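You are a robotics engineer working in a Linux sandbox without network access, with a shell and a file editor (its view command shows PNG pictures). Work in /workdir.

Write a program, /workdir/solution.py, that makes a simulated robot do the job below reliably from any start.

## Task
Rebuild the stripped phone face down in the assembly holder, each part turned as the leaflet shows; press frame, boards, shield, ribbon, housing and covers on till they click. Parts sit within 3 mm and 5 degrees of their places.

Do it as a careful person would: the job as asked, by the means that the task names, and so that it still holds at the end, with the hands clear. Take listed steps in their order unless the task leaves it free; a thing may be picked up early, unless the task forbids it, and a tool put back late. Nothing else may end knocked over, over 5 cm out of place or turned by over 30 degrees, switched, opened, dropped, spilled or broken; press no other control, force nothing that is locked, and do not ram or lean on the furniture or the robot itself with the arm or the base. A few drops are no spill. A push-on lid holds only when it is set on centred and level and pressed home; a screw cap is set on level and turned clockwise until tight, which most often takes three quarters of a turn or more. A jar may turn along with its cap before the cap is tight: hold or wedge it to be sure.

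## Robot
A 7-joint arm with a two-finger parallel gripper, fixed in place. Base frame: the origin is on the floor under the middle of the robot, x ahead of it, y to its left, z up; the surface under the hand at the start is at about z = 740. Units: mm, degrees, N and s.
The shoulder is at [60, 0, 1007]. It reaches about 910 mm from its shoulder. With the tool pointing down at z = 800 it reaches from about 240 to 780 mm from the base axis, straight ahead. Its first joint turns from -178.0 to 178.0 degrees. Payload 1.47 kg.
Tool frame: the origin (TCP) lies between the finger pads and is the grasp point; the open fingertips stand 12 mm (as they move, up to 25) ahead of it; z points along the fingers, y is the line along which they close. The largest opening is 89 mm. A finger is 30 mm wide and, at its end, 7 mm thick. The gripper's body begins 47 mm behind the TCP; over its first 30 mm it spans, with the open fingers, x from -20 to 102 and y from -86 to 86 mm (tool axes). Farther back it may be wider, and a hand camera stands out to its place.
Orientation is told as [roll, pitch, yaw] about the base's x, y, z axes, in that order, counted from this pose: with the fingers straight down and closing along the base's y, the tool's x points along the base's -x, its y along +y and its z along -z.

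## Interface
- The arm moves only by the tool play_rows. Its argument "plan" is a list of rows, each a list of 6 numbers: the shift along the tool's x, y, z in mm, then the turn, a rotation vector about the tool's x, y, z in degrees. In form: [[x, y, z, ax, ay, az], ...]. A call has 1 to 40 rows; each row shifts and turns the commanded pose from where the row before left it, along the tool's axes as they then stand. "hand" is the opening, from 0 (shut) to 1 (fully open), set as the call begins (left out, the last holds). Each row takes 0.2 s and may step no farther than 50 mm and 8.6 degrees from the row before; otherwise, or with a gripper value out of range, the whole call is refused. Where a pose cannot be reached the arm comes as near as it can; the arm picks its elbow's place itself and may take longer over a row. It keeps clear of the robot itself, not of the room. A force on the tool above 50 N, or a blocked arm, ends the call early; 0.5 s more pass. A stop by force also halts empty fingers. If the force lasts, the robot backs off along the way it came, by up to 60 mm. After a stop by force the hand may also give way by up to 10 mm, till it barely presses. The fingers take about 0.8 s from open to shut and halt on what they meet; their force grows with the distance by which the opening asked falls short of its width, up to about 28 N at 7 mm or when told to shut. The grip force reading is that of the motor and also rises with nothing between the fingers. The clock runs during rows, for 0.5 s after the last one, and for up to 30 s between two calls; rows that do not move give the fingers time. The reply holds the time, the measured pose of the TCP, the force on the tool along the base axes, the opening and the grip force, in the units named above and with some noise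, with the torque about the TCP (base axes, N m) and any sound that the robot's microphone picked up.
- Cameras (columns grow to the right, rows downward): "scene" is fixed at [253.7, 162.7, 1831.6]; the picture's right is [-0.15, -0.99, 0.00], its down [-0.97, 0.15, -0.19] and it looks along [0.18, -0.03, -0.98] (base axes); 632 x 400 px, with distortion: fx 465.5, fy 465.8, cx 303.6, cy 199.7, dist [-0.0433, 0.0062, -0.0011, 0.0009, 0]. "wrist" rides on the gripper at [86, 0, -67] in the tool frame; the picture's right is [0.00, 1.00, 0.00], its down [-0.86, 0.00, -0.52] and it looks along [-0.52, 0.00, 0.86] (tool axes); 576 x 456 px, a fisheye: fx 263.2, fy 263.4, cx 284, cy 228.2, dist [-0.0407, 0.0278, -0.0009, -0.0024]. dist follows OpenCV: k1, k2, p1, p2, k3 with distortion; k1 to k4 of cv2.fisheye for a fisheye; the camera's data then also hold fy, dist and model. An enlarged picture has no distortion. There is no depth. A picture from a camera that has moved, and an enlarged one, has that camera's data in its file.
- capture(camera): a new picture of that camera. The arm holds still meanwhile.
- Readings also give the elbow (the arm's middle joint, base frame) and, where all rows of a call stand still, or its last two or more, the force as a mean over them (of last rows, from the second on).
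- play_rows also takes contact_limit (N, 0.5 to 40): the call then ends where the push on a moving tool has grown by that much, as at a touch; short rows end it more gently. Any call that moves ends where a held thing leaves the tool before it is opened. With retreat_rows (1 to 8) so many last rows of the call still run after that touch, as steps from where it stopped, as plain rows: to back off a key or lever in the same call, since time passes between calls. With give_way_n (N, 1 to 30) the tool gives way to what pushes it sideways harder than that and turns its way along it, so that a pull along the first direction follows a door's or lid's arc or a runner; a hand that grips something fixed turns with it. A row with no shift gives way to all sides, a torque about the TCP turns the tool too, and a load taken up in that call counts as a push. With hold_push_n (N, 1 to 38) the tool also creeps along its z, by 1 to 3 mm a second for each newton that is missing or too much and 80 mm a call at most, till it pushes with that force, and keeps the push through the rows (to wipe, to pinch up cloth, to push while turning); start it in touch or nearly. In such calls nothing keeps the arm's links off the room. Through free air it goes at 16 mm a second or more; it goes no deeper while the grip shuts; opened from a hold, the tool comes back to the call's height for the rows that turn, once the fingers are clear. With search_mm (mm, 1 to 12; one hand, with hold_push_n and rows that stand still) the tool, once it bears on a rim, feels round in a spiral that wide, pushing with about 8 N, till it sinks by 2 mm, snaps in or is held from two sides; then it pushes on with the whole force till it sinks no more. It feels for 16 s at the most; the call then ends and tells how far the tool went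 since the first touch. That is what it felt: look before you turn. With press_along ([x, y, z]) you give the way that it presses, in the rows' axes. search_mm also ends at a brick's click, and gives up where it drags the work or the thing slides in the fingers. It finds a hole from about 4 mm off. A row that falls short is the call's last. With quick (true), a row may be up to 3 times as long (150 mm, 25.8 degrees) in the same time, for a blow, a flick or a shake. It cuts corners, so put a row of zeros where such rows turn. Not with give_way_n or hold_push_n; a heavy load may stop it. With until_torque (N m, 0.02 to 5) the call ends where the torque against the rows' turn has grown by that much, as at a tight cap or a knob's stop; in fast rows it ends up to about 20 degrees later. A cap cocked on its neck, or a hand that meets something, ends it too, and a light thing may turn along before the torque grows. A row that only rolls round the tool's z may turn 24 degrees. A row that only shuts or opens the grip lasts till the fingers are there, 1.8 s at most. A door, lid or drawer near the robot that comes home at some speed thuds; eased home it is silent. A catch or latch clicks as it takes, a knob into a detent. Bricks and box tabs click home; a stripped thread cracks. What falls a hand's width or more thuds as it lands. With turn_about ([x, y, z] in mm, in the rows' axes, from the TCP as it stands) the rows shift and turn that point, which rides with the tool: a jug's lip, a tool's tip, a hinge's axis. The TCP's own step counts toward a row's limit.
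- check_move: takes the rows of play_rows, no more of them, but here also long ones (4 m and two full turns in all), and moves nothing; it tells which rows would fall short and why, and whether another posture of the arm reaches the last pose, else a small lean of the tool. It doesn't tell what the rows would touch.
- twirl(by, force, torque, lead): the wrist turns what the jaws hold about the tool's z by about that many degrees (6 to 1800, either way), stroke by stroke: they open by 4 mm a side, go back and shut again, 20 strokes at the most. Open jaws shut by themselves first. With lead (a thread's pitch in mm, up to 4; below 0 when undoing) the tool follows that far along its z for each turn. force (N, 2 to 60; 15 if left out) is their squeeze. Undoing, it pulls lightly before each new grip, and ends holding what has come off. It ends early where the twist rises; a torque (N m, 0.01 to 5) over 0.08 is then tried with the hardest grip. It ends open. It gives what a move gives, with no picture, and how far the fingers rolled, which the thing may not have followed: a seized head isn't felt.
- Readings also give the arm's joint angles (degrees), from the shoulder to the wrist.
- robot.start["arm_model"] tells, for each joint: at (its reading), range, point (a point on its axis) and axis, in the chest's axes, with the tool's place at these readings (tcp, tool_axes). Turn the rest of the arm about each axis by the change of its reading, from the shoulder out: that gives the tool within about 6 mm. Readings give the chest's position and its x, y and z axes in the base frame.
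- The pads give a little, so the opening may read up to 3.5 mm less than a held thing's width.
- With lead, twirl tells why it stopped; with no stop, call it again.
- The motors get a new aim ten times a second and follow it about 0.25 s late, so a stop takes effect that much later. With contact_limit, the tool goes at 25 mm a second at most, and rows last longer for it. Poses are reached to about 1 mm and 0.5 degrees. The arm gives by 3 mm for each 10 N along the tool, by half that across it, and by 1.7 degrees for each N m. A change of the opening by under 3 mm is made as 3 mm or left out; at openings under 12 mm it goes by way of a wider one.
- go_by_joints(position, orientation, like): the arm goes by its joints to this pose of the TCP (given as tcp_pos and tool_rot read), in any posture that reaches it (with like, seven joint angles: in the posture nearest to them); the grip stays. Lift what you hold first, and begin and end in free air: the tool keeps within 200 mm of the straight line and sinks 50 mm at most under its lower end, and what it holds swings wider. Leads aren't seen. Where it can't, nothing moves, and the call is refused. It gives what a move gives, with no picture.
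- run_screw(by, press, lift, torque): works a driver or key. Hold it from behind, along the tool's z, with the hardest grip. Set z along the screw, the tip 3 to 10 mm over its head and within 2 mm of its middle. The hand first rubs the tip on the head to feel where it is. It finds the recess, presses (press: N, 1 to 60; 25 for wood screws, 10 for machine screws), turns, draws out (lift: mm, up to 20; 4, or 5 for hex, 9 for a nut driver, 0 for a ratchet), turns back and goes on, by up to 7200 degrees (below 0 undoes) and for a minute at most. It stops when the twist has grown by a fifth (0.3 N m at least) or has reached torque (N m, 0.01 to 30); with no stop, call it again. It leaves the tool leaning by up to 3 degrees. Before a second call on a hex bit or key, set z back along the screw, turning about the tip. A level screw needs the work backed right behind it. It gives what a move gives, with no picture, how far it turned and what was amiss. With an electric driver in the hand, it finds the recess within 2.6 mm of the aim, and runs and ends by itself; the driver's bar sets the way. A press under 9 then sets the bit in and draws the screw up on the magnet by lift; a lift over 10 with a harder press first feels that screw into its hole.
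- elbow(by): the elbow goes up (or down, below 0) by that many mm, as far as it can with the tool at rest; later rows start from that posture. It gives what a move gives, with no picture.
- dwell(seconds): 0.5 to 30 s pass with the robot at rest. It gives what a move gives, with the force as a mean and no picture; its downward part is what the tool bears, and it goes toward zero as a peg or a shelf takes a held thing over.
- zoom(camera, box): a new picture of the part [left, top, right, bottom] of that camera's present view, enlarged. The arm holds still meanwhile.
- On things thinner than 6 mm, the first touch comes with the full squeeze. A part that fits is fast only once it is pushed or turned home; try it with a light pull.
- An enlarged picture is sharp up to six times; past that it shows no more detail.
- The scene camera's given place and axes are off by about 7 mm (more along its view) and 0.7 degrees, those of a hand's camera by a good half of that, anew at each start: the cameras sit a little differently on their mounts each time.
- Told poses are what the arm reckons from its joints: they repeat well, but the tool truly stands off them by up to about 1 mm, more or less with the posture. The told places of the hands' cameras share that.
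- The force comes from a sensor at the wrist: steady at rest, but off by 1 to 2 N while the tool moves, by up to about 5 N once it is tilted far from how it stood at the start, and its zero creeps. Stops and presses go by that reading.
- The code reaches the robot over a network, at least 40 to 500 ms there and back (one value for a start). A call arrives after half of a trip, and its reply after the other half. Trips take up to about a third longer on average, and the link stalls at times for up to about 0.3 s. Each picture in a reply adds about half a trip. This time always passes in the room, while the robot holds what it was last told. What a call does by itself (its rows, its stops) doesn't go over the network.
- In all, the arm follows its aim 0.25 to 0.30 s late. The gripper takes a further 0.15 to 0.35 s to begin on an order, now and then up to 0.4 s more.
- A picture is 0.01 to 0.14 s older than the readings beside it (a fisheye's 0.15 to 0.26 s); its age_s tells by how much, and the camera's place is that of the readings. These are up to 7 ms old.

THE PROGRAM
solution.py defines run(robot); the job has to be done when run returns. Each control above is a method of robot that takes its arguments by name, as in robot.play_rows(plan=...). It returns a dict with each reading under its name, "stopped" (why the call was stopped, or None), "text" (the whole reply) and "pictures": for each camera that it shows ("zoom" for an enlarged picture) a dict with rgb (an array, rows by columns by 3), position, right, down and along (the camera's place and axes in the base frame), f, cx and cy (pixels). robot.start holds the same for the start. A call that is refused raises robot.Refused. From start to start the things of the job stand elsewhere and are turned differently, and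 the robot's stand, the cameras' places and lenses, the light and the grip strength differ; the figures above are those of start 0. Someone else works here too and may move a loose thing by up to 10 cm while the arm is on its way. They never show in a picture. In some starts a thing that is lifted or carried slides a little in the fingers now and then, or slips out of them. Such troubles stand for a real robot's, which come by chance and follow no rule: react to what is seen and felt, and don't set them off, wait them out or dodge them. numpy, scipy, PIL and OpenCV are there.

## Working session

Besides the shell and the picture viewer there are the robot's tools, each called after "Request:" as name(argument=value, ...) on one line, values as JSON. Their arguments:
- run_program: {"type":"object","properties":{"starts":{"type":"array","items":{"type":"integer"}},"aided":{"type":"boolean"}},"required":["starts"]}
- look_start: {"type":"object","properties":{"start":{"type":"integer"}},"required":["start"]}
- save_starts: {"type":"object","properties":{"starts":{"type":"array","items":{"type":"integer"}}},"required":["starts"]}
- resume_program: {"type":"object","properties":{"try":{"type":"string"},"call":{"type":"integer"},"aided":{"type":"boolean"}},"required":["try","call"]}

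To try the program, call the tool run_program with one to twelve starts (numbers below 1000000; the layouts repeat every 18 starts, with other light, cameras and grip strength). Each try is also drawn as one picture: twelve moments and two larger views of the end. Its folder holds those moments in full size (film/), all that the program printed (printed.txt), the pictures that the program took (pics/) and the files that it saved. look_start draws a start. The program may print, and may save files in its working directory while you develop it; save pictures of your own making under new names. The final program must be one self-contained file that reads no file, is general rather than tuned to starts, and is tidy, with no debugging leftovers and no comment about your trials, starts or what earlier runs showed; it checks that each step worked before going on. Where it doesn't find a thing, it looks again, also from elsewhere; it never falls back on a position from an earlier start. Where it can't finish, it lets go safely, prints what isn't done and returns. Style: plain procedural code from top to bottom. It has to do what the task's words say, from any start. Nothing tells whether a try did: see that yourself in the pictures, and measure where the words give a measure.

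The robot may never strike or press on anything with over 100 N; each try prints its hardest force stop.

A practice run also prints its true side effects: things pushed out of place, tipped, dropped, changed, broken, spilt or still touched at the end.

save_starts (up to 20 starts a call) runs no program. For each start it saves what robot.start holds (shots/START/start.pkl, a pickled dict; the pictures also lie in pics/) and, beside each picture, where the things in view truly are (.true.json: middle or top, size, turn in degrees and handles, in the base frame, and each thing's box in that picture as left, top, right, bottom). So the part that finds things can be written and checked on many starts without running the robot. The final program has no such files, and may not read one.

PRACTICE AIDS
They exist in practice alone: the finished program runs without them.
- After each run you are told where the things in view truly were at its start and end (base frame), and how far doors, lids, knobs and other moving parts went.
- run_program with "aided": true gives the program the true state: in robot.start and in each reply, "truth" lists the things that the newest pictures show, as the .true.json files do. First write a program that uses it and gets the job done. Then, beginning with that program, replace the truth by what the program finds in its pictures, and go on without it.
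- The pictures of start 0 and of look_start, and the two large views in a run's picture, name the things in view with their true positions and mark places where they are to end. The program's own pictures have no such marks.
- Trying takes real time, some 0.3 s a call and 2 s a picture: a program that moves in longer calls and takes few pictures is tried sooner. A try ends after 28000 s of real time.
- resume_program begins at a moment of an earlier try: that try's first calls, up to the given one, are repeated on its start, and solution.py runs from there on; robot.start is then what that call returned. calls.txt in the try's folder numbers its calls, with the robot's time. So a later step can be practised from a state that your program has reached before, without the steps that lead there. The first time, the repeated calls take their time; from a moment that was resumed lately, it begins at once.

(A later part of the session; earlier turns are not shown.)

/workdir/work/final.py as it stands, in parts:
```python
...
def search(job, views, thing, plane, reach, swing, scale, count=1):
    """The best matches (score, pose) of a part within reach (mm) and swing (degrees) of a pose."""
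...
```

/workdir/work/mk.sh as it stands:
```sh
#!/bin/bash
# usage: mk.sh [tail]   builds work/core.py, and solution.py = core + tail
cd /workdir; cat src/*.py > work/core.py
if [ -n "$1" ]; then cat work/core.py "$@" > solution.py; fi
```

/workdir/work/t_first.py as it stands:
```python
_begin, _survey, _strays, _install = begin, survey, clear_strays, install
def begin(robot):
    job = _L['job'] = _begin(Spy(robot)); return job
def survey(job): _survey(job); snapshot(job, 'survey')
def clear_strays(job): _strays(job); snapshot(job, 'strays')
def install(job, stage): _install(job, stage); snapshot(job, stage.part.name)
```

View /workdir/work/t80.png

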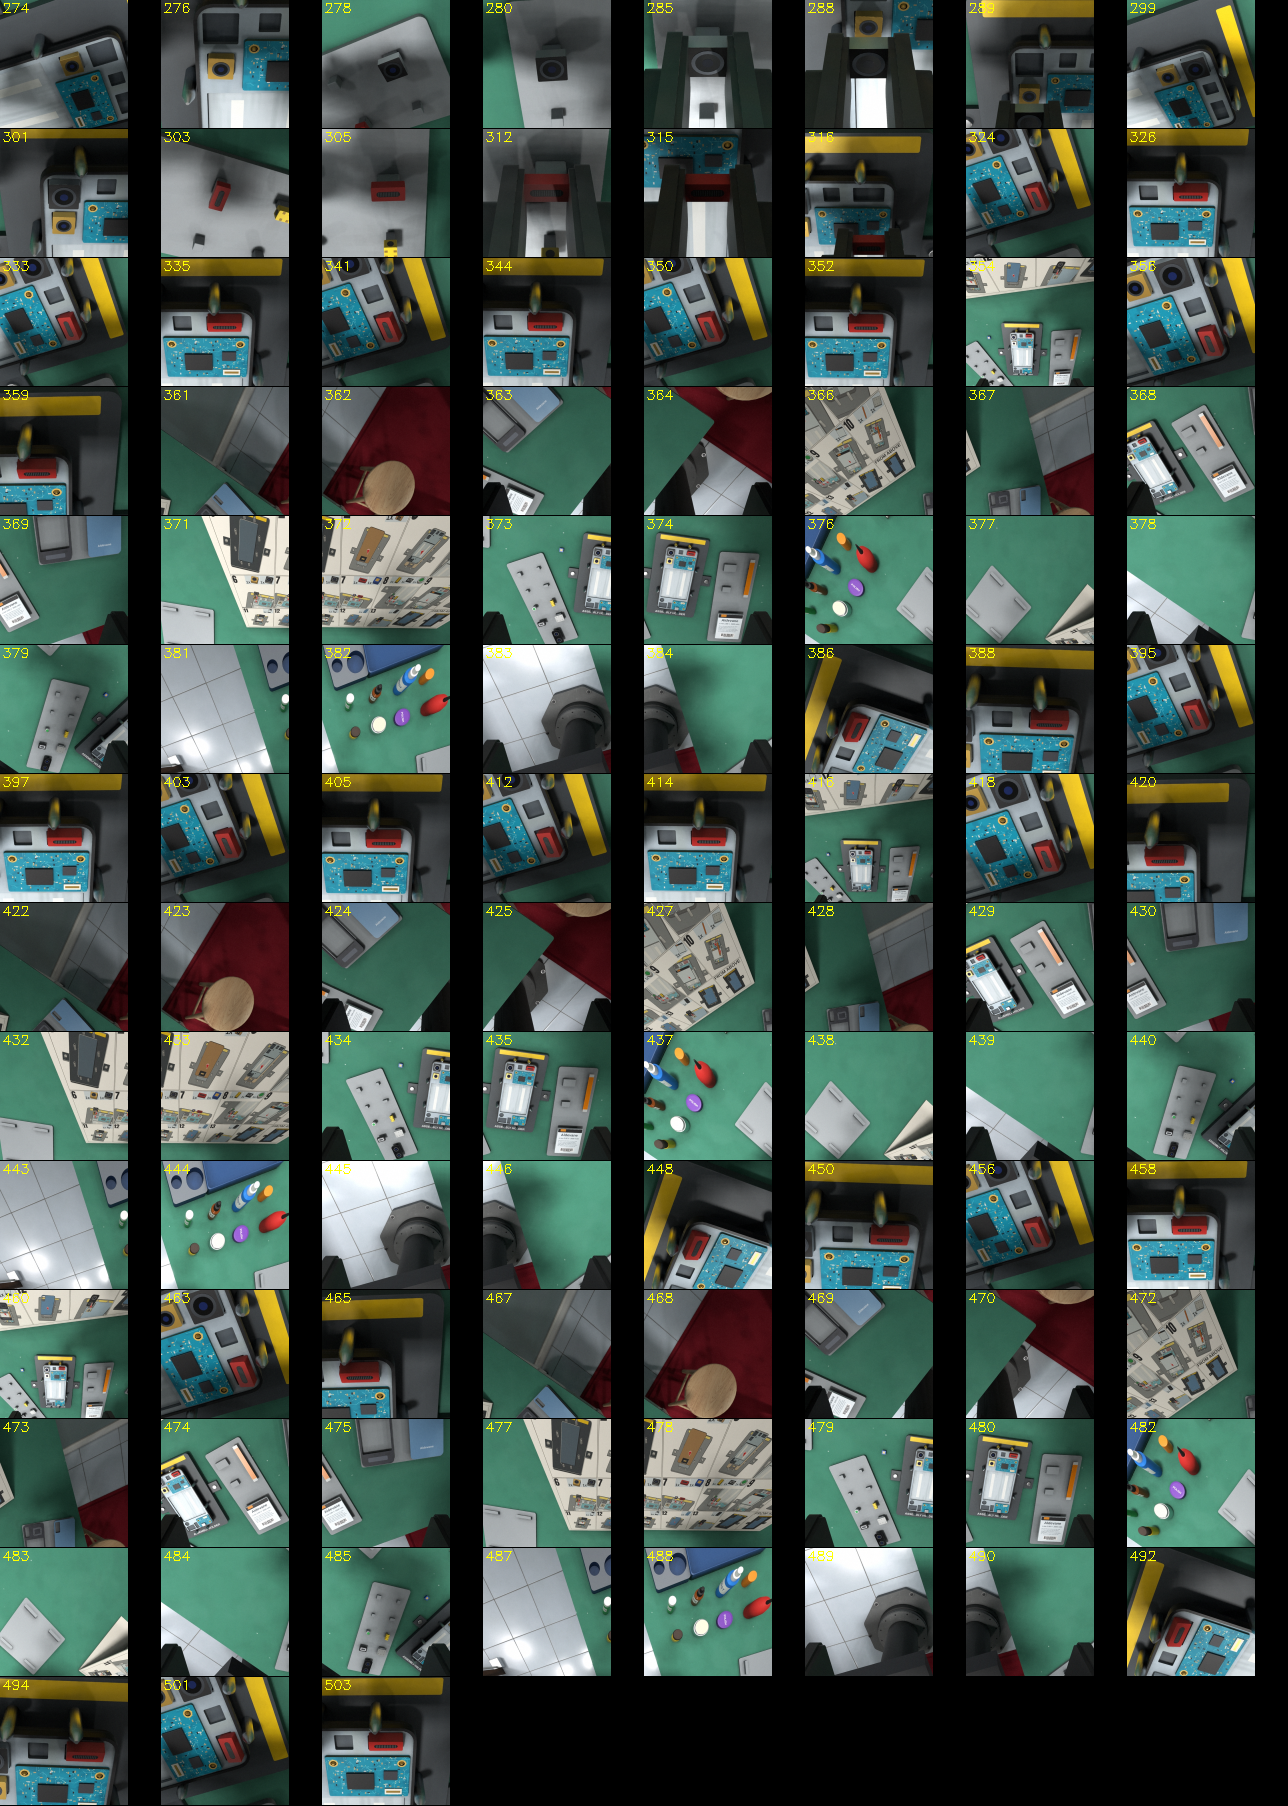

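View /workdir/work/t.png

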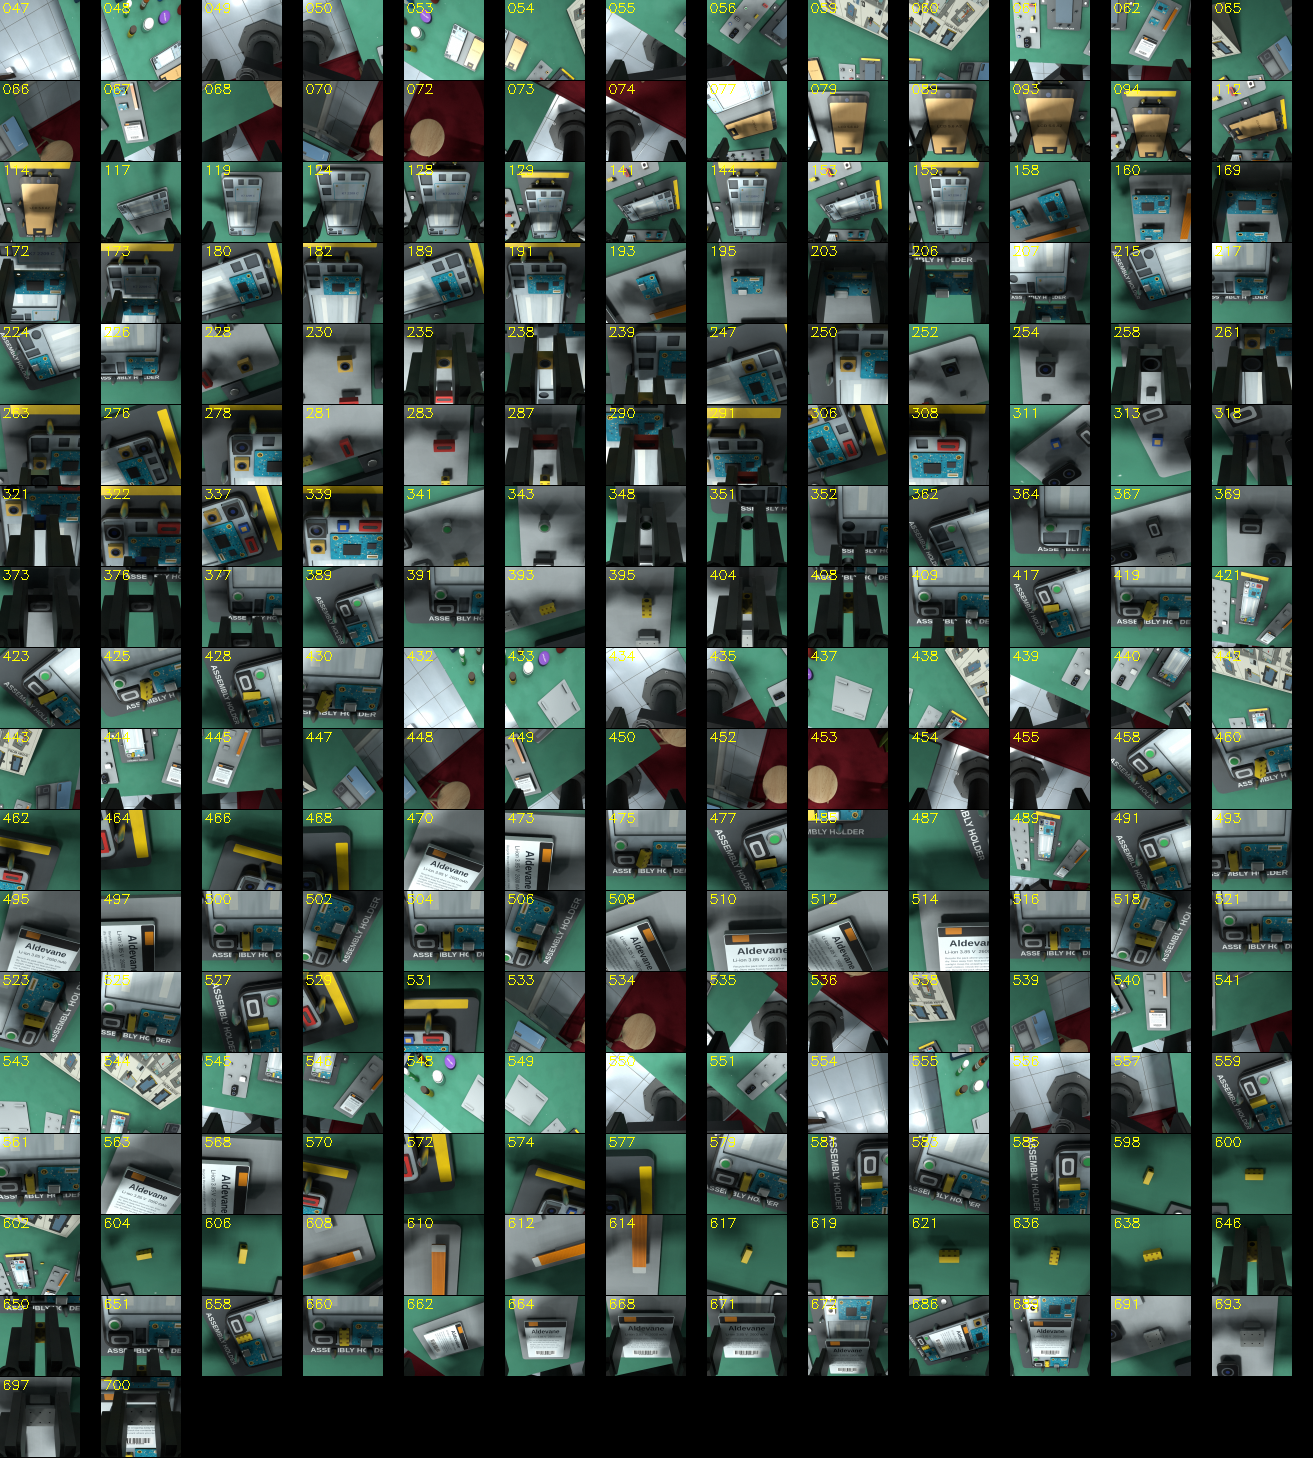

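```bash
cd /workdir; work/mk.sh work/t_log.py work/t_first.py; grep -h -A12 "sight headphone jack" runs/042_start6[4-9]/log.txt runs/042_start7*/log.txt | grep " grip \| held \| down \| placed " | cut -c11-125 | head -60
```

```text
 grip (0.00 7.00 -6.50 | 0.00 | 0.0 0.0) True 7.94
 held headphone jack 0.95 0.89 (0.07 -7.18 -18.51 | -0.06 | -0.0 -0.4) #47
 held headphone jack 0.95 0.95 (0.04 -7.15 -18.48 | 0.01 | -0.0 -0.5) #48
 down False (0.11 0.14 7.96 | -0.14 | -0.0 -0.4) [-0.8, -0.3, 0.3]
 placed headphone jack 1 (0.33 0.04 -0.01 | -0.71 | -0.2 -0.2) 0 
 grip (0.00 3.00 -6.50 | 0.00 | 0.0 0.0) True 5.33
 grip (0.00 7.00 -6.50 | 0.00 | 0.0 0.0) True 8.05
 held headphone jack 1.00 1.00 (-0.29 -6.96 -18.77 | -0.00 | 0.8 -0.3) #49
 held headphone jack 0.99 0.99 (-0.28 -6.93 -18.74 | -0.14 | 0.7 -0.4) #50
 down False (-0.36 0.47 7.12 | 0.21 | 0.8 -0.7) [0.5, -0.4, -0.6]
 placed headphone jack 1 (-0.17 -0.34 -0.03 | 0.18 | -0.2 -0.4) 0 
 grip (0.00 3.00 -6.50 | 0.00 | 0.0 0.0) True 5.37
 grip (0.00 7.00 -6.50 | 0.00 | 0.0 0.0) True 7.99
 held headphone jack 1.00 1.00 (-0.04 -7.42 -18.89 | -0.00 | 0.1 -0.0) #49
 held headphone jack 0.99 0.99 (-0.04 -7.35 -18.84 | -0.22 | 0.2 -0.2) #50
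 down False (0.10 -0.12 7.09 | -0.15 | 0.2 -0.1) [0.4, -0.1, 0.7]
 placed headphone jack 1 (-0.12 -0.20 -0.04 | 0.19 | -0.1 -0.2) 0 
 grip (0.00 3.00 -6.50 | 0.00 | 0.0 0.0) True 5.33
 grip (0.00 7.00 -6.50 | 0.00 | 0.0 0.0) True 7.94
 held headphone jack 0.98 0.98 (-0.25 -7.07 -18.60 | 0.17 | -0.1 -0.6) #47
 held headphone jack 0.97 0.97 (-0.22 -7.03 -18.57 | 0.10 | -0.2 -0.8) #48
 down False (-0.07 0.44 7.28 | -0.03 | -0.1 -0.6) [0.4, 0.0, 0.5]
 placed headphone jack 1 (-0.10 0.41 -0.11 | 0.18 | -0.1 0.2) 0 
 grip (0.00 7.00 -6.50 | 0.00 | 0.0 0.0) True 7.93
 held headphone jack 1.00 1.00 (0.08 -6.64 -18.60 | 0.20 | -0.3 0.4) #48
 held headphone jack 0.97 0.97 (0.08 -6.62 -18.59 | 0.20 | -0.1 -0.1) #49
 down False (-0.16 -0.36 7.21 | 0.20 | -0.1 0.0) [0.2, 0.0, -0.2]
 placed headphone jack 1 (0.17 0.03 -0.10 | 0.03 | -0.1 -0.0) 0 
 grip (0.00 3.00 -6.50 | 0.00 | 0.0 0.0) True 5.33
 grip (0.00 7.00 -6.50 | 0.00 | 0.0 0.0) True 8.06
 held headphone jack 1.00 1.00 (0.26 -6.97 -18.54 | -0.05 | -0.4 -0.1) #52
 held headphone jack 0.96 0.96 (0.26 -6.96 -18.52 | 0.06 | -0.4 -0.0) #53
 down False (-0.39 -0.13 7.88 | 0.24 | -0.2 -0.2) [-0.5, -0.5, -0.3]
 placed headphone jack 1 (0.07 0.06 -0.07 | 2.15 | -0.1 -0.2) 0 
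 grip (0.00 3.00 -6.50 | 0.00 | 0.0 0.0) True 5.31
 grip (0.00 6.00 -6.50 | 0.00 | 0.0 0.0) True 7.94
 held headphone jack 0.93 0.93 (-0.16 -6.08 -18.70 | -0.06 | 0.2 -1.0) #47
 held headphone jack 0.95 0.95 (-0.15 -6.06 -18.67 | -0.04 | 0.2 -0.9) #48
 down False (0.02 0.33 7.23 | 0.24 | 0.2 -0.8) [0.2, -0.3, 0.6]
 placed headphone jack 1 (0.12 -0.42 -0.11 | 1.00 | -0.2 0.4) 0 
 grip (0.00 2.00 -6.50 | 0.00 | 0.0 0.0) True 5.27
 grip (0.00 7.00 -6.50 | 0.00 | 0.0 0.0) True 7.95
 held headphone jack 0.97 0.97 (-0.14 -6.86 -18.68 | -0.03 | -0.0 0.6) #47
 held headphone jack 0.99 0.99 (-0.15 -6.83 -18.67 | -0.13 | 0.0 0.3) #48
 down False (-0.05 0.32 6.96 | 0.14 | 0.1 0.3) [-0.2, -0.4, 0.4]
 placed headphone jack 1 (-0.18 0.03 0.33 | 0.17 | 0.0 -0.1) 0 
 grip (0.00 3.00 -6.50 | 0.00 | 0.0 0.0) True 5.28
 grip (0.00 6.00 -6.50 | 0.00 | 0.0 0.0) True 7.94
 held headphone jack 1.00 1.00 (-0.28 -5.79 -18.52 | 0.09 | 0.1 0.7) #51
 held headphone jack 0.97 0.97 (-0.29 -5.79 -18.52 | 0.16 | 0.2 0.8) #52
 down False (0.33 0.16 7.84 | 0.07 | 0.2 0.9) [-0.7, -0.3, 0.8]
 placed headphone jack 1 (-0.52 -0.42 -0.07 | 0.07 | -0.2 0.4) 0 
 grip (0.00 2.00 -6.50 | 0.00 | 0.0 0.0) True 5.26
 grip (0.00 7.00 -6.50 | 0.00 | 0.0 0.0) True 7.97
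 held headphone jack 0.99 0.99 (0.17 -7.30 -18.38 | 0.07 | -0.5 0.9) #47
 held headphone jack 0.97 0.97 (0.14 -7.29 -18.36 | 0.38 | -0.5 0.5) #48
 down False (-0.05 0.08 7.92 | 0.07 | -0.4 0.5) [0.3, 0.1, 0.3]
 placed headphone jack 1 (0.24 -0.02 -0.03 | -0.30 | -0.1 -0.2) 0 
 grip (0.00 3.00 -6.50 | 0.00 | 0.0 0.0) True 5.29
 grip (0.00 7.00 -6.50 | 0.00 | 0.0 0.0) True 8.47
```

Request:
run_program(starts=[79,80,82])

```text
start 79: the program ran to its end; ended at 1405 s after 586 calls; force stops 0; side effects: none; picture: runs/044_start79/film.png
truly, at the start (base frame, mm): copper backed screen middle [470.0, 291.0, 754.0], turned -100.0 degrees; large camera module middle [544.0, 186.0, 756.0], turned -83.0 degrees; gold camera module middle [550.0, 143.0, 756.0], turned -83.0 degrees; red ear speaker middle [508.0, 138.0, 755.0], turned -83.0 degrees; black loudspeaker middle [419.0, 172.0, 756.0], turned -83.0 degrees; yellow headphone jack middle [466.0, 133.0, 756.0], turned -83.0 degrees; white pouch battery middle [361.0, -65.0, 755.0], turned -114.0 degrees; pocketed middle frame middle [488.0, 389.0, 756.0], turned -100.0 degrees; large teal circuit board middle [497.0, -106.0, 754.0], turned -114.0 degrees; small teal port board middle [452.0, -86.0, 755.0], turned -114.0 degrees; silver shield can middle [424.0, 128.0, 754.0], turned -83.0 degrees; orange ribbon link middle [459.0, -137.0, 753.0], turned -114.0 degrees; black inner housing middle [450.0, -250.0, 752.0], turned -74.0 degrees; steel blue back plate middle [477.0, -347.0, 754.0], turned -74.0 degrees; twin lens cover middle [376.0, 144.0, 755.0], turned -83.0 degrees; yellow port brush middle [347.0, 565.0, 770.0], turned -90.0 degrees
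truly, at the end (base frame, mm): copper backed screen middle [497.0, 25.0, 759.0], turned -90.0 degrees; pocketed middle frame middle [497.0, 25.0, 763.0], turned -90.0 degrees; black inner housing middle [497.0, 25.0, 767.0], turned -90.0 degrees; steel blue back plate middle [497.0, 25.0, 770.0], turned -90.0 degrees; twin lens cover middle [547.0, 47.0, 771.0], turned -90.0 degrees; small parts rest middle [464.0, 155.0, 746.0], turned -83.0 degrees; phone rebuild leaflet middle [789.0, 54.0, 873.0], turned -101.0 degrees; circuit rest middle [417.0, -90.0, 746.0], turned -114.0 degrees; wide parts rest middle [479.0, 340.0, 746.0], turned -100.0 degrees; wide parts rest middle [464.0, -299.0, 746.0], turned -74.0 degrees
The phone is rebuilt.

start 80: the program ran to its end; ended at 1095 s after 458 calls; force stops 0; side effects: none; picture: runs/044_start80/film.png
truly, at the start (base frame, mm): copper backed screen middle [553.0, 304.0, 754.0], turned -90.0 degrees; large camera module middle [430.0, 205.0, 756.0], turned -63.0 degrees; gold camera module middle [450.0, 165.0, 756.0], turned -63.0 degrees; blue selfie camera middle [521.0, 288.0, 757.0], turned 64.0 degrees; red ear speaker middle [412.0, 147.0, 755.0], turned -63.0 degrees; round vibration motor middle [355.0, 167.0, 755.0], turned -63.0 degrees; black loudspeaker middle [318.0, 149.0, 756.0], turned -63.0 degrees; yellow headphone jack middle [375.0, 128.0, 756.0], turned -63.0 degrees; white pouch battery middle [348.0, -114.0, 755.0], turned -85.0 degrees; pocketed middle frame middle [554.0, 404.0, 756.0], turned -90.0 degrees; large teal circuit board middle [487.0, -84.0, 754.0], turned -85.0 degrees; small teal port board middle [437.0, -88.0, 755.0], turned -85.0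 degrees; silver shield can middle [337.0, 109.0, 754.0], turned -63.0 degrees; orange ribbon link middle [469.0, -129.0, 753.0], turned -85.0 degrees; black inner housing middle [484.0, -261.0, 752.0], turned -105.0 degrees; steel blue back plate middle [458.0, -357.0, 754.0], turned -105.0 degrees
truly, at the end (base frame, mm): copper backed screen middle [447.0, 25.0, 759.0], turned -90.0 degrees; large camera module middle [505.0, 47.0, 764.0], turned -92.0 degrees; gold camera module middle [487.0, 47.0, 764.0], turned -90.0 degrees; blue selfie camera middle [508.0, 27.0, 764.0], turned 90.0 degrees; red ear speaker middle [509.0, 7.0, 764.0], turned -90.0 degrees; round vibration motor middle [397.0, 49.0, 764.0], turned -63.0 degrees; black loudspeaker middle [384.0, 45.0, 765.0], turned -89.0 degrees; yellow headphone jack middle [375.0, 128.0, 756.0], turned -63.0 degrees; white pouch battery middle [348.0, -114.0, 755.0], turned -85.0 degrees; pocketed middle frame middle [447.0, 25.0, 763.0], turned -90.0 degrees; large teal circuit board middle [487.0, 16.0, 765.0], turned -90.0 degrees; small teal port board middle [389.0, 10.0, 765.0], turned -91.0 degrees; silver shield can middle [337.0, 109.0, 754.0], turned -63.0 degrees; orange ribbon link middle [469.0, -129.0, 753.0], turned -85.0 degrees; black inner housing middle [484.0, -261.0, 752.0], turned -105.0 degrees; steel blue back plate middle [458.0, -357.0, 754.0], turned -105.0 degrees
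Stopped, as the loudspeaker couldn't be seated. Not fitted: loudspeaker, headphone jack, battery, shield, ribbon, housing, back plate, lens cover.

start 82: the program ran to its end; ended at 1550 s after 573 calls; force stops 0; side effects: none; picture: runs/044_start82/film.png
truly, at the start (base frame, mm): copper backed screen middle [171.0, 606.0, 754.0], turned -35.0 degrees; large camera module middle [288.0, 526.0, 756.0], turned -46.0 degrees; gold camera module middle [318.0, 495.0, 756.0], turned -46.0 degrees; red ear speaker middle [288.0, 465.0, 755.0], turned -46.0 degrees; black loudspeaker middle [197.0, 439.0, 756.0], turned -46.0 degrees; yellow headphone jack middle [258.0, 436.0, 756.0], turned -46.0 degrees; white pouch battery middle [357.0, 211.0, 755.0], turned -67.0 degrees; pocketed middle frame middle [90.0, 664.0, 756.0], turned -35.0 degrees; large teal circuit board middle [480.0, 283.0, 754.0], turned -67.0 degrees; small teal port board middle [434.0, 263.0, 755.0], turned -67.0 degrees; silver shield can middle [228.0, 407.0, 754.0], turned -46.0 degrees; orange ribbon link middle [477.0, 234.0, 753.0], turned -67.0 degrees; black inner housing middle [584.0, 209.0, 752.0], turned -41.0 degrees; steel blue back plate middle [658.0, 143.0, 754.0], turned -41.0 degrees; twin lens cover middle [179.0, 391.0, 755.0], turned -46.0 degrees; small parts rest middle [243.0, 452.0, 746.0], turned -46.0 degrees
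truly, at the end (base frame, mm): copper backed screen middle [369.0, 404.0, 759.0], turned -45.0 degrees; pocketed middle frame middle [369.0, 404.0, 763.0], turned -45.0 degrees; black inner housing middle [369.0, 404.0, 767.0], turned -45.0 degrees; steel blue back plate middle [369.0, 404.0, 770.0], turned -45.0 degrees; twin lens cover middle [388.0, 455.0, 771.0], turned -45.0 degrees; small parts rest middle [243.0, 452.0, 746.0], turned -46.0 degrees; phone rebuild leaflet middle [593.0, 595.0, 873.0], turned -63.0 degrees; circuit rest middle [413.0, 235.0, 746.0], turned -67.0 degrees; wide parts rest middle [131.0, 635.0, 746.0], turned -35.0 degrees; wide parts rest middle [621.0, 176.0, 746.0], turned -41.0 degrees
The phone is rebuilt.
```

```bash
cd /workdir; grep -A60 "SNAP vibration" runs/044_start80/log.txt | grep -v " spot \| base \| inspect " | cut -c1-150; N=8 python3 work/sm.py 044_start79 044_start82 | cut -c1-140
```

```text
 354   840 SNAP vibration motor
 358   850 sight loudspeaker 0.86 0.82 (316.88 149.48 758.93 | -63.50 | -0.0 -0.0) #46
 358   850 grip (0.00 7.00 -6.50 | 0.00 | 0.0 0.0) True 5.23
 360   857 settle 0 [-0.31  0.07  0.18  0.  ]
 361   859 gripped 16.80 27.70 [0.2, 0.3, 0.3]
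 362   859 held loudspeaker 1.00 1.00 (0.69 -6.45 -18.84 | -0.01 | 0.3 0.3) #47
 365   863 held loudspeaker 0.99 0.99 (0.68 -6.48 -18.89 | -0.04 | 0.3 0.3) #48
 371   871 settle 4 [0.08 0.08 0.17 0.3 ]
 372   872 down False (-0.12 -0.18 4.42 | -0.30 | 0.3 0.3) [0.6, 0.3, 0.2]
 378   884 sight loudspeaker 0.61 0.87 (383.48 45.56 767.64 | -91.45 | -13.4 2.1) #49
 378   884 placed loudspeaker 1 (-0.05 -1.02 0.89 | 0.01 | -13.3 -0.4) 0 
 378   884 prod 5.73 2.18 []
 378   884 coax [4.28 0.1 ] (0.23 -4.99 0.00 | 0.00 | 0.0 0.0) 5.93
 380   892 touched 3.33
 381   894 dragged 1.43 [-1.6, 3.3, 2.5]
 386   905 sight loudspeaker 0.64 0.79 (383.51 45.39 767.95 | -91.03 | -13.6 1.3) #50
 386   905 placed loudspeaker 2 (-0.05 -1.02 0.90 | 0.01 | -13.6 -0.4) 0 
 386   905 coax [4.3 0.1] (0.24 -4.99 0.00 | 0.00 | 0.0 0.0) 5.97
 388   916 touched 3.37
 389   918 dragged 1.47 [-1.9, 3.6, 2.8]
 394   929 sight loudspeaker 0.62 0.80 (383.51 45.22 767.85 | -93.14 | -14.0 4.9) #51
 394   929 placed loudspeaker 3 (-0.05 -1.01 0.88 | -0.00 | -13.5 -0.4) 0 
 394   929 prod 5.74 2.19 []
 394   929 coax [4.29 0.1 ] (0.24 -4.99 0.00 | 0.00 | 0.0 0.0) 5.96
 396   940 touched 4.38
 397   942 dragged 3.18 [-0.3, 2.1, 1.8]
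 402   953 sight loudspeaker 0.61 0.80 (383.29 45.24 767.59 | -92.69 | -14.5 4.1) #52
 402   953 placed loudspeaker 4 (-0.04 -1.01 0.88 | -0.04 | -13.7 -0.4) 0 
 402   953 grip (0.00 8.00 -2.92 | 0.00 | 0.0 0.0) True 18.48
 405   964 PINCH -1.74 2.92
 406   966 gripped 17.30 27.70 [0.7, 0.8, 4.0]
 407   966 held loudspeaker 0.75 0.60 (0.60 -7.95 -21.33 | 0.10 | -1.6 -2.9) #53
 410   969 held loudspeaker 0.60 0.72 (0.57 -7.93 -20.49 | 0.08 | -7.3 -4.5) #54
 410   969 SLID loudspeaker (0.02 -0.01 0.84 | -0.06 | -5.7 -1.6)
== 044_start79 17 parts  584  1399 
  36    98 SHORT 0.75 5.85
  49   124 aside selfie camera (566.40 -70.62 745.00 | -89.90 | 0.0 0.0) (567.18 -70.56 746.09 | -89.83 | 0.0 -0.0)
 268   670 SHORT 1.05 5.47
 521  1258 SLID back plate (-0.15 -0.02 0.54 | -0.18 | -0.6 0.2)
== 044_start82 17 parts  571  1535 
 284   742 placed selfie camera 1 (-0.13 -0.26 -0.36 | -2.69 | -0.5 -1.0) 0 
 306   792 placed vibration motor 1 (-0.01 0.01 0.57 | 0.40 | 3.7 -9.5) 0 
 306   792 prod 5.69 0.77 [np.float64(-1.8827071420391348), np.float64(-1.6827071420391349), np.float64(-1.6827071420391349), np.float6
 308   802 prod down (0.05 0.26 -0.14 | 0.15 | 0.0 -0.0) False
 309   805 prod end (-0.54 0.29 0.17 | 0.15 | 0.0 -0.0) False [0.4, 0.4, 0.0]
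 314   819 placed vibration motor 2 (-0.05 0.03 0.63 | -0.05 | 4.1 -10.2) 0 
 314   819 coax [-2.69  1.09] (4.65 1.84 0.00 | -0.00 | 0.0 0.0) 0.00
 316   828 touched -1.23
```

```bash
cd /workdir; cat > work/dn.py <<'E'
"""per part: drop height, release error, outcome"""
import glob,re,sys,numpy as np,collections
R=collections.defaultdict(list)
for d in sorted(sum((glob.glob('/workdir/runs/%s_*'%r) for r in sys.argv[1:]),[])):
    try:L=open(d+'/log.txt').read().split('\n')
    except: continue
    dn=None
    for l in L:
        m=re.search(r' grip \((\S+) (\S+) (\S+) \| (\S+) \| (\S+)',l)
        if m: g=list(map(float,m.groups()))
        m=re.search(r' held ([a-z ]+) ',l)
        if m: name=m.group(1)
        m=re.search(r' down (\w+) \((\S+) (\S+) (\S+) \| (\S+) \| (\S+) (\S+)\)',l)
        if m: dn=list(map(float,m.groups()[1:]));continue
        if dn is None: continue
        m=re.search(r' placed ([a-z ]+) (\d) \((\S+) (\S+) (\S+) \| (\S+) \| (\S+) (\S+)\)',l)
        if m: R[name].append((d[-11:],g,dn,list(map(float,m.groups()[2:]))));dn=None
        elif ' guesses ' in l: R[name].append((d[-11:],g,dn,[9]*6));dn=None
for n,rs in R.items():
    D=np.array([r[2] for r in rs]);P=np.array([r[3] for r in rs])
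    bad=(np.hypot(P[:,0],P[:,1])>1.2)|(np.hypot(P[:,4],P[:,5])>4.5)
    print('%-16s n %d bad %d  drop %.1f..%.1f  err sd %.2f %.2f'%(n,len(rs),bad.sum(),*np.percentile(D[:,2],[5,95]),D[:,0].std(),D[:,1].std()),collections.Counter((int(abs(r[1][3]))%180,int(abs(r[1][4])>1)) for r in rs).most_common(4))
    for r,b in zip(rs,bad):
        if b: print('     ',r[0],r[1],r[2],r[3])
E
python3 work/dn.py 038 039 040 041 042 044 | cut -c1-190
```

```text
screen           n 35 bad 0  drop 0.3..3.8  err sd 0.22 0.26 [((0, 0), 33), ((0, 1), 2)]
frame            n 34 bad 0  drop 3.1..7.9  err sd 0.23 0.21 [((0, 0), 34)]
large board      n 34 bad 0  drop 4.5..7.3  err sd 0.19 0.19 [((0, 0), 23), ((90, 0), 8), ((90, 1), 3)]
gold camera      n 31 bad 3  drop 5.0..6.3  err sd 0.20 0.20 [((0, 0), 28), ((90, 0), 3)]
      042_start65 [0.0, 7.0, -6.5, 0.0, 0.0] [0.03, -0.11, 4.91, -0.11, 0.3, -0.4] [-0.15, 0.13, 0.77, -0.41, -9.1, 0.8]
      042_start71 [0.0, 7.0, -6.5, 0.0, 0.0] [0.04, -0.04, 5.15, -0.18, 0.6, 0.1] [0.24, -0.5, 0.93, -0.08, -12.7, -0.0]
      042_start73 [0.0, 7.0, -6.5, 0.0, 0.0] [-0.0, -0.04, 5.29, -0.29, -0.1, 0.2] [0.0, -0.54, 0.86, 0.97, -12.7, 0.4]
large camera     n 34 bad 1  drop 4.4..5.9  err sd 0.17 0.16 [((0, 0), 32), ((0, 1), 1), ((90, 0), 1)]
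      /038_start9 [0.0, -5.0, -4.86, 0.0, 0.0] [-0.01, -0.05, 4.28, 0.14, 0.0, 0.6] [9, 9, 9, 9, 9, 9]
ear speaker      n 32 bad 5  drop 4.6..7.4  err sd 0.14 0.22 [((0, 0), 31), ((0, 1), 1)]
      038_start12 [0.0, 11.17, -1.23, 0.0, 12.0] [0.23, -0.35, 10.09, -0.18, 1.1, -0.6] [9, 9, 9, 9, 9, 9]
      041_start62 [0.0, -4.0, -6.5, 0.0, 0.0] [-0.06, -0.5, 7.76, 0.06, -0.7, 0.6] [-1.1, -0.12, 1.01, 0.29, -0.2, 7.9]
      041_start63 [0.0, -6.0, -6.5, 0.0, 0.0] [0.02, 0.02, 6.67, -0.07, -0.2, -0.3] [-1.51, 0.34, 1.05, 0.68, -0.4, 7.4]
      042_start64 [0.0, -4.0, -6.5, 0.0, 0.0] [0.15, -0.14, 7.04, -0.15, -0.2, 0.3] [-0.85, 0.26, 1.02, -1.93, -0.5, 7.7]
      044_start80 [0.0, -6.0, -6.5, 0.0, 0.0] [-0.25, -0.36, 6.34, 0.1, -1.0, 0.2] [-0.67, 0.1, 0.98, 0.58, -0.6, 7.2]
selfie camera    n 32 bad 3  drop 4.2..7.1  err sd 0.19 0.22 [((0, 0), 30), ((90, 1), 2)]
      /038_start1 [11.17, -0.0, 0.01, -90.0, 12.0] [-0.17, 0.03, 7.68, 0.31, 0.4, -0.8] [-0.56, -0.01, 0.09, -0.15, 0.1, 21.4]
      /038_start9 [11.17, -0.0, -1.38, -90.0, 12.0] [-0.27, 0.17, 8.46, 0.11, 1.0, -0.4] [2.34, -2.94, 1.65, 0.25, 0.0, 0.1]
      042_start72 [0.0, -8.0, -5.47, 0.0, 0.0] [0.07, -0.08, 6.62, 0.16, 0.7, 0.5] [-0.4, 0.63, 0.5, -0.96, -7.4, 0.8]
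vibration motor  n 30 bad 6  drop 3.9..5.6  err sd 0.26 0.16 [((0, 0), 30)]
      041_start55 [0.0, 0.0, -6.5, 0.0, 0.0] [-0.21, -0.24, 4.63, 0.28, 1.8, -2.2] [-0.65, 0.15, 1.01, -0.96, 4.3, 22.4]
      042_start65 [0.0, 0.0, -6.5, 0.0, 0.0] [-0.2, 0.02, 4.67, 0.09, 2.5, -2.0] [0.37, 0.05, 0.8, 0.46, 7.6, -17.1]
      042_start70 [0.0, 0.0, -6.5, 0.0, 0.0] [-0.13, 0.08, 4.71, -0.07, 1.9, 1.5] [-0.65, 0.14, 1.15, -0.39, 3.4, 23.6]
      042_start72 [0.0, 0.0, -6.5, 0.0, 0.0] [-0.74, 0.13, 4.99, -0.28, 1.7, -2.5] [0.34, 0.04, 0.99, -0.55, 1.4, -19.8]
      044_start80 [0.0, 0.0, -6.5, 0.0, 0.0] [-0.31, 0.05, 4.04, -0.05, 1.5, 0.5] [-0.07, 0.19, 0.69, 0.26, 14.9, 0.2]
      044_start82 [0.0, 0.0, -6.5, 0.0, 0.0] [-0.09, 0.14, 4.65, -0.07, 1.8, -0.3] [-0.01, 0.01, 0.57, 0.4, 3.7, -9.5]
headphone jack   n 32 bad 5  drop 5.7..7.9  err sd 0.18 0.21 [((0, 0), 31), ((0, 1), 1)]
      038_start10 [0.0, 7.0, -5.38, 0.0, 0.0] [-0.04, 0.29, 5.59, 0.08, -1.2, -0.2] [-0.46, -1.56, 1.37, -9.46, -14.4, -0.4]
      /038_start9 [0.0, 6.0, -6.5, 0.0, 0.0] [-0.19, 0.23, 7.54, -0.05, -1.2, -0.1] [0.48, 0.1, 0.65, -4.73, -0.4, 25.4]
      041_start54 [0.0, 7.0, -6.5, 0.0, 0.0] [-0.37, -0.37, 7.97, -0.01, -0.7, 0.1] [0.09, 1.34, 1.64, 8.66, 10.5, 20.1]
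      041_start59 [0.0, 7.0, -6.5, 0.0, 0.0] [0.24, 0.24, 7.45, 0.12, -0.9, 1.1] [-2.02, 2.71, 1.82, 4.21, 0.0, -0.1]
      042_start75 [0.0, 7.0, -6.5, 0.0, 0.0] [-0.01, 0.06, 7.51, 0.17, -2.0, -4.1] [-0.33, 0.32, 0.57, -0.23, -0.4, -22.5]
battery          n 32 bad 0  drop 3.9..5.9  err sd 0.17 0.17 [((0, 0), 27), ((90, 0), 4), ((0, 1), 1)]
shield           n 28 bad 0  drop 3.2..5.8  err sd 0.23 0.23 [((0, 0), 27), ((90, 1), 1)]
housing          n 33 bad 0  drop 2.8..4.5  err sd 0.23 0.24 [((0, 0), 33)]
small board      n 32 bad 0  drop 4.4..7.2  err sd 0.15 0.24 [((0, 0), 30), ((90, 1), 1), ((0, 1), 1)]
loudspeaker      n 33 bad 3  drop 3.2..5.5  err sd 0.19 0.18 [((0, 0), 32), ((90, 0), 1)]
      042_start74 [0.0, 7.0, -6.5, 0.0, 0.0] [-0.12, 0.16, 4.68, 0.06, -1.2, 0.9] [-0.8, 0.22, 0.8, -0.14, -0.2, 7.0]
      044_start80 [0.0, 7.0, -6.5, 0.0, 0.0] [-0.12, -0.18, 4.42, -0.3, 0.3, 0.3] [-0.05, -1.02, 0.89, 0.01, -13.3, -0.4]
      044_start80 [0.0, 8.0, -2.92, 0.0, 0.0] [-0.36, -0.17, 3.71, 0.08, -7.1, -4.4] [-0.01, -0.78, 0.85, 0.79, -13.4, -0.5]
thing left the   n 1 bad 0  drop 17.4..17.4  err sd 0.00 0.00 [((0, 0), 1)]
ribbon           n 28 bad 1  drop 5.1..7.5  err sd 0.13 0.18 [((0, 0), 26), ((0, 1), 2)]
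      /038_start9 [0.0, 4.17, 2.71, 0.0, 12.0] [0.03, 0.05, 8.29, -0.03, 0.1, 0.5] [-0.6, -1.92, 1.63, 0.36, -0.0, -0.0]
back plate       n 26 bad 0  drop 3.7..7.7  err sd 0.27 0.27 [((0, 0), 25), ((0, 1), 1)]
lens cover       n 26 bad 0  drop 3.8..5.0  err sd 0.19 0.21 [((0, 0), 25), ((90, 0), 1)]
```

```bash
cd /workdir; ls work; for d in runs/0*; do b=$(basename $d); echo "${b%%_*} $(grep -o 'depth=[0-9.]* if[^)]*\|depth=[0-9.]*' $d/solution.py 2>/dev/null | head -1)"; done | uniq | tr '\n' ';'; echo; grep -h "SLID\|LOST" runs/03[0-9]_*/log.txt runs/04*/log.txt | cut -c11-100 | head -70
```

```text
arm.py
ba.py
base.py
core.py
cs.py
d1.py
d2.py
d3.py
dbg.py
dn.py
ds.py
e1.py
e2.py
e3.py
e4.py
e5.py
e6.py
e7.py
ed.py
f1.py
fin.py
final.py
fitgeo.py
fs.py
g1.py
g2.py
g2.txt
g3.py
g3.txt
geo.py
gr.py
gr2.py
land.py
lay.py
leaf.png
leafA.png
leafB.png
leafC.png
lg.sh
ly.py
m1.png
m2.png
m3.png
m4.png
m5.png
marks.py
matches.pkl
mk.sh
mv.py
ov.py
plot.py
pp.py
pr.py
resume.py
runs
scenes0.png
scenes1.png
scenes2.png
slips.py
sm.py
sp.pkl
sp.py
sp2.py
sp3.py
sp4.py
sp5.py
src_v1
src_v2
src_v3
src_v4
src_v5
src_v6
src_v7
st1.pkl
st1.py
st2.py
st2.txt
strays.py
sv.py
t.png
t2.png
t2.py
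t80.png
t_cfg.py
t_coax.py
t_dead.py
t_deep.py
t_drop.py
t_first.py
t_go.py
t_ids.py
t_log.py
t_pinch.py
t_pinch2.py
t_pop.py
t_reach.py
t_state.py
t_stray.py
t_survey.py
tilt1.py
tilt2.py
tilt3.py
tilt4.py
tilt5.pkl
tilt5.py
tiltset.py
tl.py
tl2.py
v1.py
v2.py
v3.py
v4.py
v5.py
v6.py
v7.py
work
002 ;003 ;004 ;005 ;006 ;007 ;008 ;009 ;010 ;011 depth=;012 depth=;013 depth=;014 depth=;015 depth=;016 depth=;017 depth=;018 depth=;019 depth=;020 depth=;021 depth=;022 depth=;023 depth=;024 depth=3.7;025 depth=3.7;026 depth=3.7;027 depth=3.7;028 depth=3.7;029 depth=8.0 if on is HOLDER else 6.5;030 depth=8.0 if on is HOLDER else 6.5;031 depth=8.0 if on is HOLDER else 6.5;032 depth=8.0 if on is HOLDER else 6.5;033 depth=8.0 if on is HOLDER else 6.5;034 depth=8.0 if on is HOLDER else 6.5;035 depth=8.0 if on is HOLDER else 6.5;036 depth=8.0 if on is HOLDER else 6.5;037 depth=8.0 if on is HOLDER else 6.5;038 depth=8.0 if on is HOLDER else 6.5;039 depth=8.0 if on is HOLDER else 6.5;040 depth=8.0 if on is HOLDER else 6.5;041 depth=8.0 if on is HOLDER else 6.5;042 depth=8.0 if on is HOLDER else 6.5;043 depth=8.0 if on is HOLDER else 6.5;044 depth=8.0 if on is HOLDER else 6.5;
 LOST selfie camera (357.71 -25.87 807.22 | -85.30 | -0.2 -0.1) 0.00
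 SLID ear speaker (-0.00 0.03 -1.22 | 0.00 | 0.2 -0.2)
 SLID back plate (-0.19 -0.01 0.53 | -0.21 | -0.5 0.1)
 SLID battery (0.02 -0.16 -4.10 | -0.03 | 2.5 0.3)
 SLID ear speaker (0.03 0.30 0.90 | -0.00 | -8.8 -0.3)
 SLID vibration motor (-0.03 -0.55 -0.53 | -0.00 | -0.4 0.1)
 SLID housing (0.17 0.00 -0.75 | 0.22 | 1.0 -0.3)
 SLID battery (0.03 -0.11 -4.07 | -0.11 | 3.6 0.4)
 LOST back plate (548.19 -155.10 807.63 | -89.80 | 0.0 -0.1) 54.00
 SLID ribbon (0.03 -0.15 0.91 | -0.05 | -1.6 -0.4)
 SLID gold camera (-0.02 0.02 -1.40 | -0.04 | 0.4 0.1)
 SLID ear speaker (-0.00 0.03 -1.80 | 0.02 | 0.3 0.2)
 SLID ribbon (-0.01 -0.04 0.89 | 0.03 | -1.4 0.4)
 SLID screen (-0.11 -0.01 0.51 | -0.21 | -0.5 0.3)
 SLID battery (0.02 -0.12 -3.15 | -0.02 | 1.7 0.0)
 SLID frame (0.04 0.07 -0.61 | 0.05 | 0.0 0.6)
 SLID screen (0.30 0.01 -1.30 | 0.90 | -2.7 -1.5)
 SLID selfie camera (0.01 0.15 -1.13 | 0.05 | -0.4 -0.0)
 SLID frame (0.10 -0.03 -1.02 | -0.05 | -0.3 1.9)
 SLID housing (0.19 -0.02 -0.71 | 0.20 | 0.9 0.0)
 SLID back plate (-0.11 0.03 -0.59 | -0.19 | 0.7 0.4)
 SLID headphone jack (0.05 0.02 -1.33 | -0.01 | 0.0 0.8)
 SLID headphone jack (3.23 0.02 -1.04 | 0.36 | -0.3 0.2)
 LOST ribbon (407.76 335.52 808.66 | -52.80 | 0.2 -0.4) 0.00
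 LOST frame (366.49 502.81 809.12 | -51.97 | 11.7 4.0) 53.60
 LOST selfie camera (368.78 25.66 805.76 | -89.50 | 0.0 0.2) 0.00
 SLID small board (0.09 -0.78 -1.30 | -0.70 | -1.3 0.9)
 LOST shield (513.04 350.65 810.42 | -45.20 | 0.1 0.1) 18.90
 LOST large camera (479.85 321.62 808.36 | -6.40 | 0.0 0.0) 2.00
 LOST ear speaker (421.15 382.82 808.16 | -84.90 | -0.1 0.2) 4.40
 SLID screen (0.19 0.00 0.53 | 0.23 | -0.5 -0.1)
 SLID ribbon (0.19 1.33 5.11 | -0.06 | 0.5 -0.2)
 SLID small board (-0.00 -0.00 -1.32 | 0.03 | -0.0 -0.5)
 SLID ear speaker (-0.03 0.10 -0.93 | 0.00 | 0.3 -0.0)
 LOST frame (541.74 331.57 807.73 | -93.50 | -0.1 -0.1) 53.60
 SLID frame (0.03 0.07 -0.71 | 0.14 | -0.5 0.4)
 SLID large camera (0.03 0.04 -1.22 | 0.17 | 0.2 -0.3)
 SLID ribbon (0.08 -0.20 0.84 | 0.27 | -1.5 -0.7)
 SLID selfie camera (0.02 0.10 -0.62 | -0.03 | 0.1 0.1)
 SLID large board (-0.14 -0.01 -2.52 | -0.20 | -0.3 -0.9)
 SLID ear speaker (0.03 0.00 0.88 | 0.03 | 0.1 0.7)
 SLID ribbon (-0.01 0.01 -0.74 | -0.08 | -0.5 0.2)
 SLID back plate (-0.02 -0.05 -3.16 | 0.06 | 0.1 -0.9)
 LOST back plate (338.42 438.14 808.27 | -45.00 | 0.0 -0.2) 53.60
 SLID frame (0.17 0.11 -1.34 | 0.07 | -0.3 -0.5)
 LOST selfie camera (500.07 296.79 807.89 | -88.10 | 0.0 0.0) 0.00
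 SLID back plate (-0.12 -0.03 -2.48 | -0.00 | 0.2 0.3)
 SLID back plate (0.10 -0.01 0.66 | 0.25 | -0.6 -0.7)
 SLID large board (0.02 0.01 -1.25 | -0.12 | 0.1 0.1)
 SLID vibration motor (0.01 -0.55 -0.51 | 0.00 | -0.0 -0.0)
 SLID back plate (-0.15 -0.02 0.54 | -0.18 | -0.6 0.2)
 SLID loudspeaker (0.02 -0.01 0.84 | -0.06 | -5.7 -1.6)
```

```bash
cd /workdir; cat >> work/dn.py <<'E'
print()
for n,rs in R.items():
    D=np.array([r[2] for r in rs]);P=np.array([r[3] for r in rs]);G=np.array([r[1] for r in rs])
    ok=(np.hypot(P[:,0],P[:,1])<1.2)&(np.hypot(P[:,4],P[:,5])<4.5)&(abs(G[:,4])<1)
    if ok.sum()<5: continue
    print('%-16s'%n,'down mean',D[ok,:2].mean(0).round(2),'placed mean',P[ok,:2].mean(0).round(2),'sd',P[ok,:2].std(0).round(2),'range',P[ok,:2].min(0),P[ok,:2].max(0),'corr %.2f %.2f'%tuple(np.corrcoef(D[ok,i],P[ok,i])[0,1] for i in (0,1)),'yaw sd %.1f'%P[ok,3].std())
E
python3 work/dn.py 036 037 038 039 040 041 042 044 | tail -18 | cut -c1-190; sed -n '/^def lead/,/^def /p' src/a_math.py; cat work/t_deep.py | head -40
```

```text
screen           down mean [-0.03  0.14] placed mean [-0.04  0.  ] sd [0.22 0.22] range [-0.38 -0.44] [0.38 0.39] corr 0.66 0.67 yaw sd 0.1
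frame            down mean [-0.02  0.05] placed mean [-0.04 -0.04] sd [0.15 0.16] range [-0.33 -0.4 ] [0.21 0.26] corr 0.34 0.19 yaw sd 0.2
large board      down mean [-0.02  0.05] placed mean [ 0.04 -0.02] sd [0.16 0.16] range [-0.36 -0.42] [0.39 0.3 ] corr 0.00 -0.21 yaw sd 0.4
gold camera      down mean [0.03 0.08] placed mean [ 0.02 -0.01] sd [0.24 0.29] range [-0.46 -0.48] [0.41 0.45] corr 0.05 0.05 yaw sd 0.3
large camera     down mean [ 0.05 -0.06] placed mean [ 0.02 -0.02] sd [0.18 0.24] range [-0.25 -0.45] [0.41 0.48] corr 0.16 -0.15 yaw sd 0.6
ear speaker      down mean [0.05 0.05] placed mean [ 0.01 -0.06] sd [0.24 0.2 ] range [-0.41 -0.45] [0.37 0.45] corr 0.27 0.12 yaw sd 1.0
selfie camera    down mean [ 0.02 -0.04] placed mean [-0.1  -0.05] sd [0.31 0.3 ] range [-0.63 -0.52] [0.44 0.51] corr 0.26 -0.30 yaw sd 0.9
vibration motor  down mean [0.01 0.01] placed mean [-0.02  0.16] sd [0.21 0.28] range [-0.4  -0.46] [0.39 0.53] corr -0.02 -0.31 yaw sd 0.3
headphone jack   down mean [-0.02  0.07] placed mean [-0.01  0.02] sd [0.21 0.29] range [-0.52 -0.42] [0.33 0.45] corr -0.04 -0.31 yaw sd 0.6
battery          down mean [0.06 0.05] placed mean [ 0.03 -0.03] sd [0.23 0.23] range [-0.39 -0.38] [0.47 0.51] corr 0.29 0.36 yaw sd 0.2
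shield           down mean [-0.04 -0.03] placed mean [0.06 0.01] sd [0.18 0.18] range [-0.28 -0.32] [0.39 0.35] corr 0.56 -0.13 yaw sd 1.0
housing          down mean [0.   0.06] placed mean [-0.01 -0.16] sd [0.21 0.21] range [-0.34 -0.57] [0.41 0.32] corr 0.55 0.49 yaw sd 0.2
small board      down mean [0.02 0.05] placed mean [ 0.06 -0.  ] sd [0.13 0.15] range [-0.23 -0.3 ] [0.31 0.3 ] corr 0.17 -0.02 yaw sd 0.9
loudspeaker      down mean [0.   0.03] placed mean [-0. -0.] sd [0.2  0.32] range [-0.4  -0.96] [0.3  0.43] corr 0.45 -0.02 yaw sd 0.5
ribbon           down mean [0.01 0.06] placed mean [0.12 0.03] sd [0.41 0.23] range [-0.37 -0.45] [0.86 0.4 ] corr -0.14 0.07 yaw sd 0.2
back plate       down mean [-0.03 -0.03] placed mean [-0.11 -0.42] sd [0.3 0.2] range [-0.57 -0.77] [0.45 0.09] corr -0.25 -0.27 yaw sd 0.4
lens cover       down mean [-0.01  0.1 ] placed mean [ 0.11 -0.15] sd [0.13 0.15] range [-0.07 -0.5 ] [0.41 0.12] corr 0.23 0.21 yaw sd 0.4
def lead(opening):
    return float(np.interp(opening, LEAD[:, 0], LEAD[:, 1]))
def run(robot):
  job = _L['job'] = begin(Spy(robot))
  try:
    survey(job); snapshot(job, 'survey')
    lost = []
    for rnd in range(2):
      for stage in STAGES:
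        thing = stage.part
        if thing in (SELFIE_CAMERA, SCREEN) or thing.name in lost: continue
        try:
            frame = locate(job, stage) if rnd == 0 else job.guesses[thing.name][0]
            w = thing.size[0]
            stage.depth = min(thing.size[2] + 6.0, 10) if thing is not HOUSING else 7
            grip = SimpleNamespace(tips=pose(0, 0, -stage.depth), width=w, lift=0)
            if not reachable(job, frame @ pose(z=20)): continue
            held = pick(job, stage, level(frame), grip)
            if held is None:
                LOG('NOPICK', thing.name); lost.append(thing.name); continue
            home = raised(job.aim, -8)
            ok = travel(job, at_height(level(job.holder), 815), step=35, rest=4)
            h2 = see_held(job, stage, held) if ok else None
            ok = ok and move(job, raised(job.aim, -3), job.aim, rest=2)
            ok = ok and travel(job, raised(home, 12), step=35, rest=4)
            h3 = see_held(job, stage, held) if ok else None
            LOG('CARRY', thing.name, ok, *[None if h is None else inverse(held) @ h for h in (h2, h3)], job.opening)
            if not ok:
                lost.append(thing.name); continue
            touch(job, raised(home, -1))
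            set_opening(job, w + 7); move(job, raised(job.aim, 20), rest=0)
        except Trouble as t:
            LOG('FAIL', t); lost.append(thing.name)
  except Exception:
    LOG(traceback.format_exc()[-600:])
```

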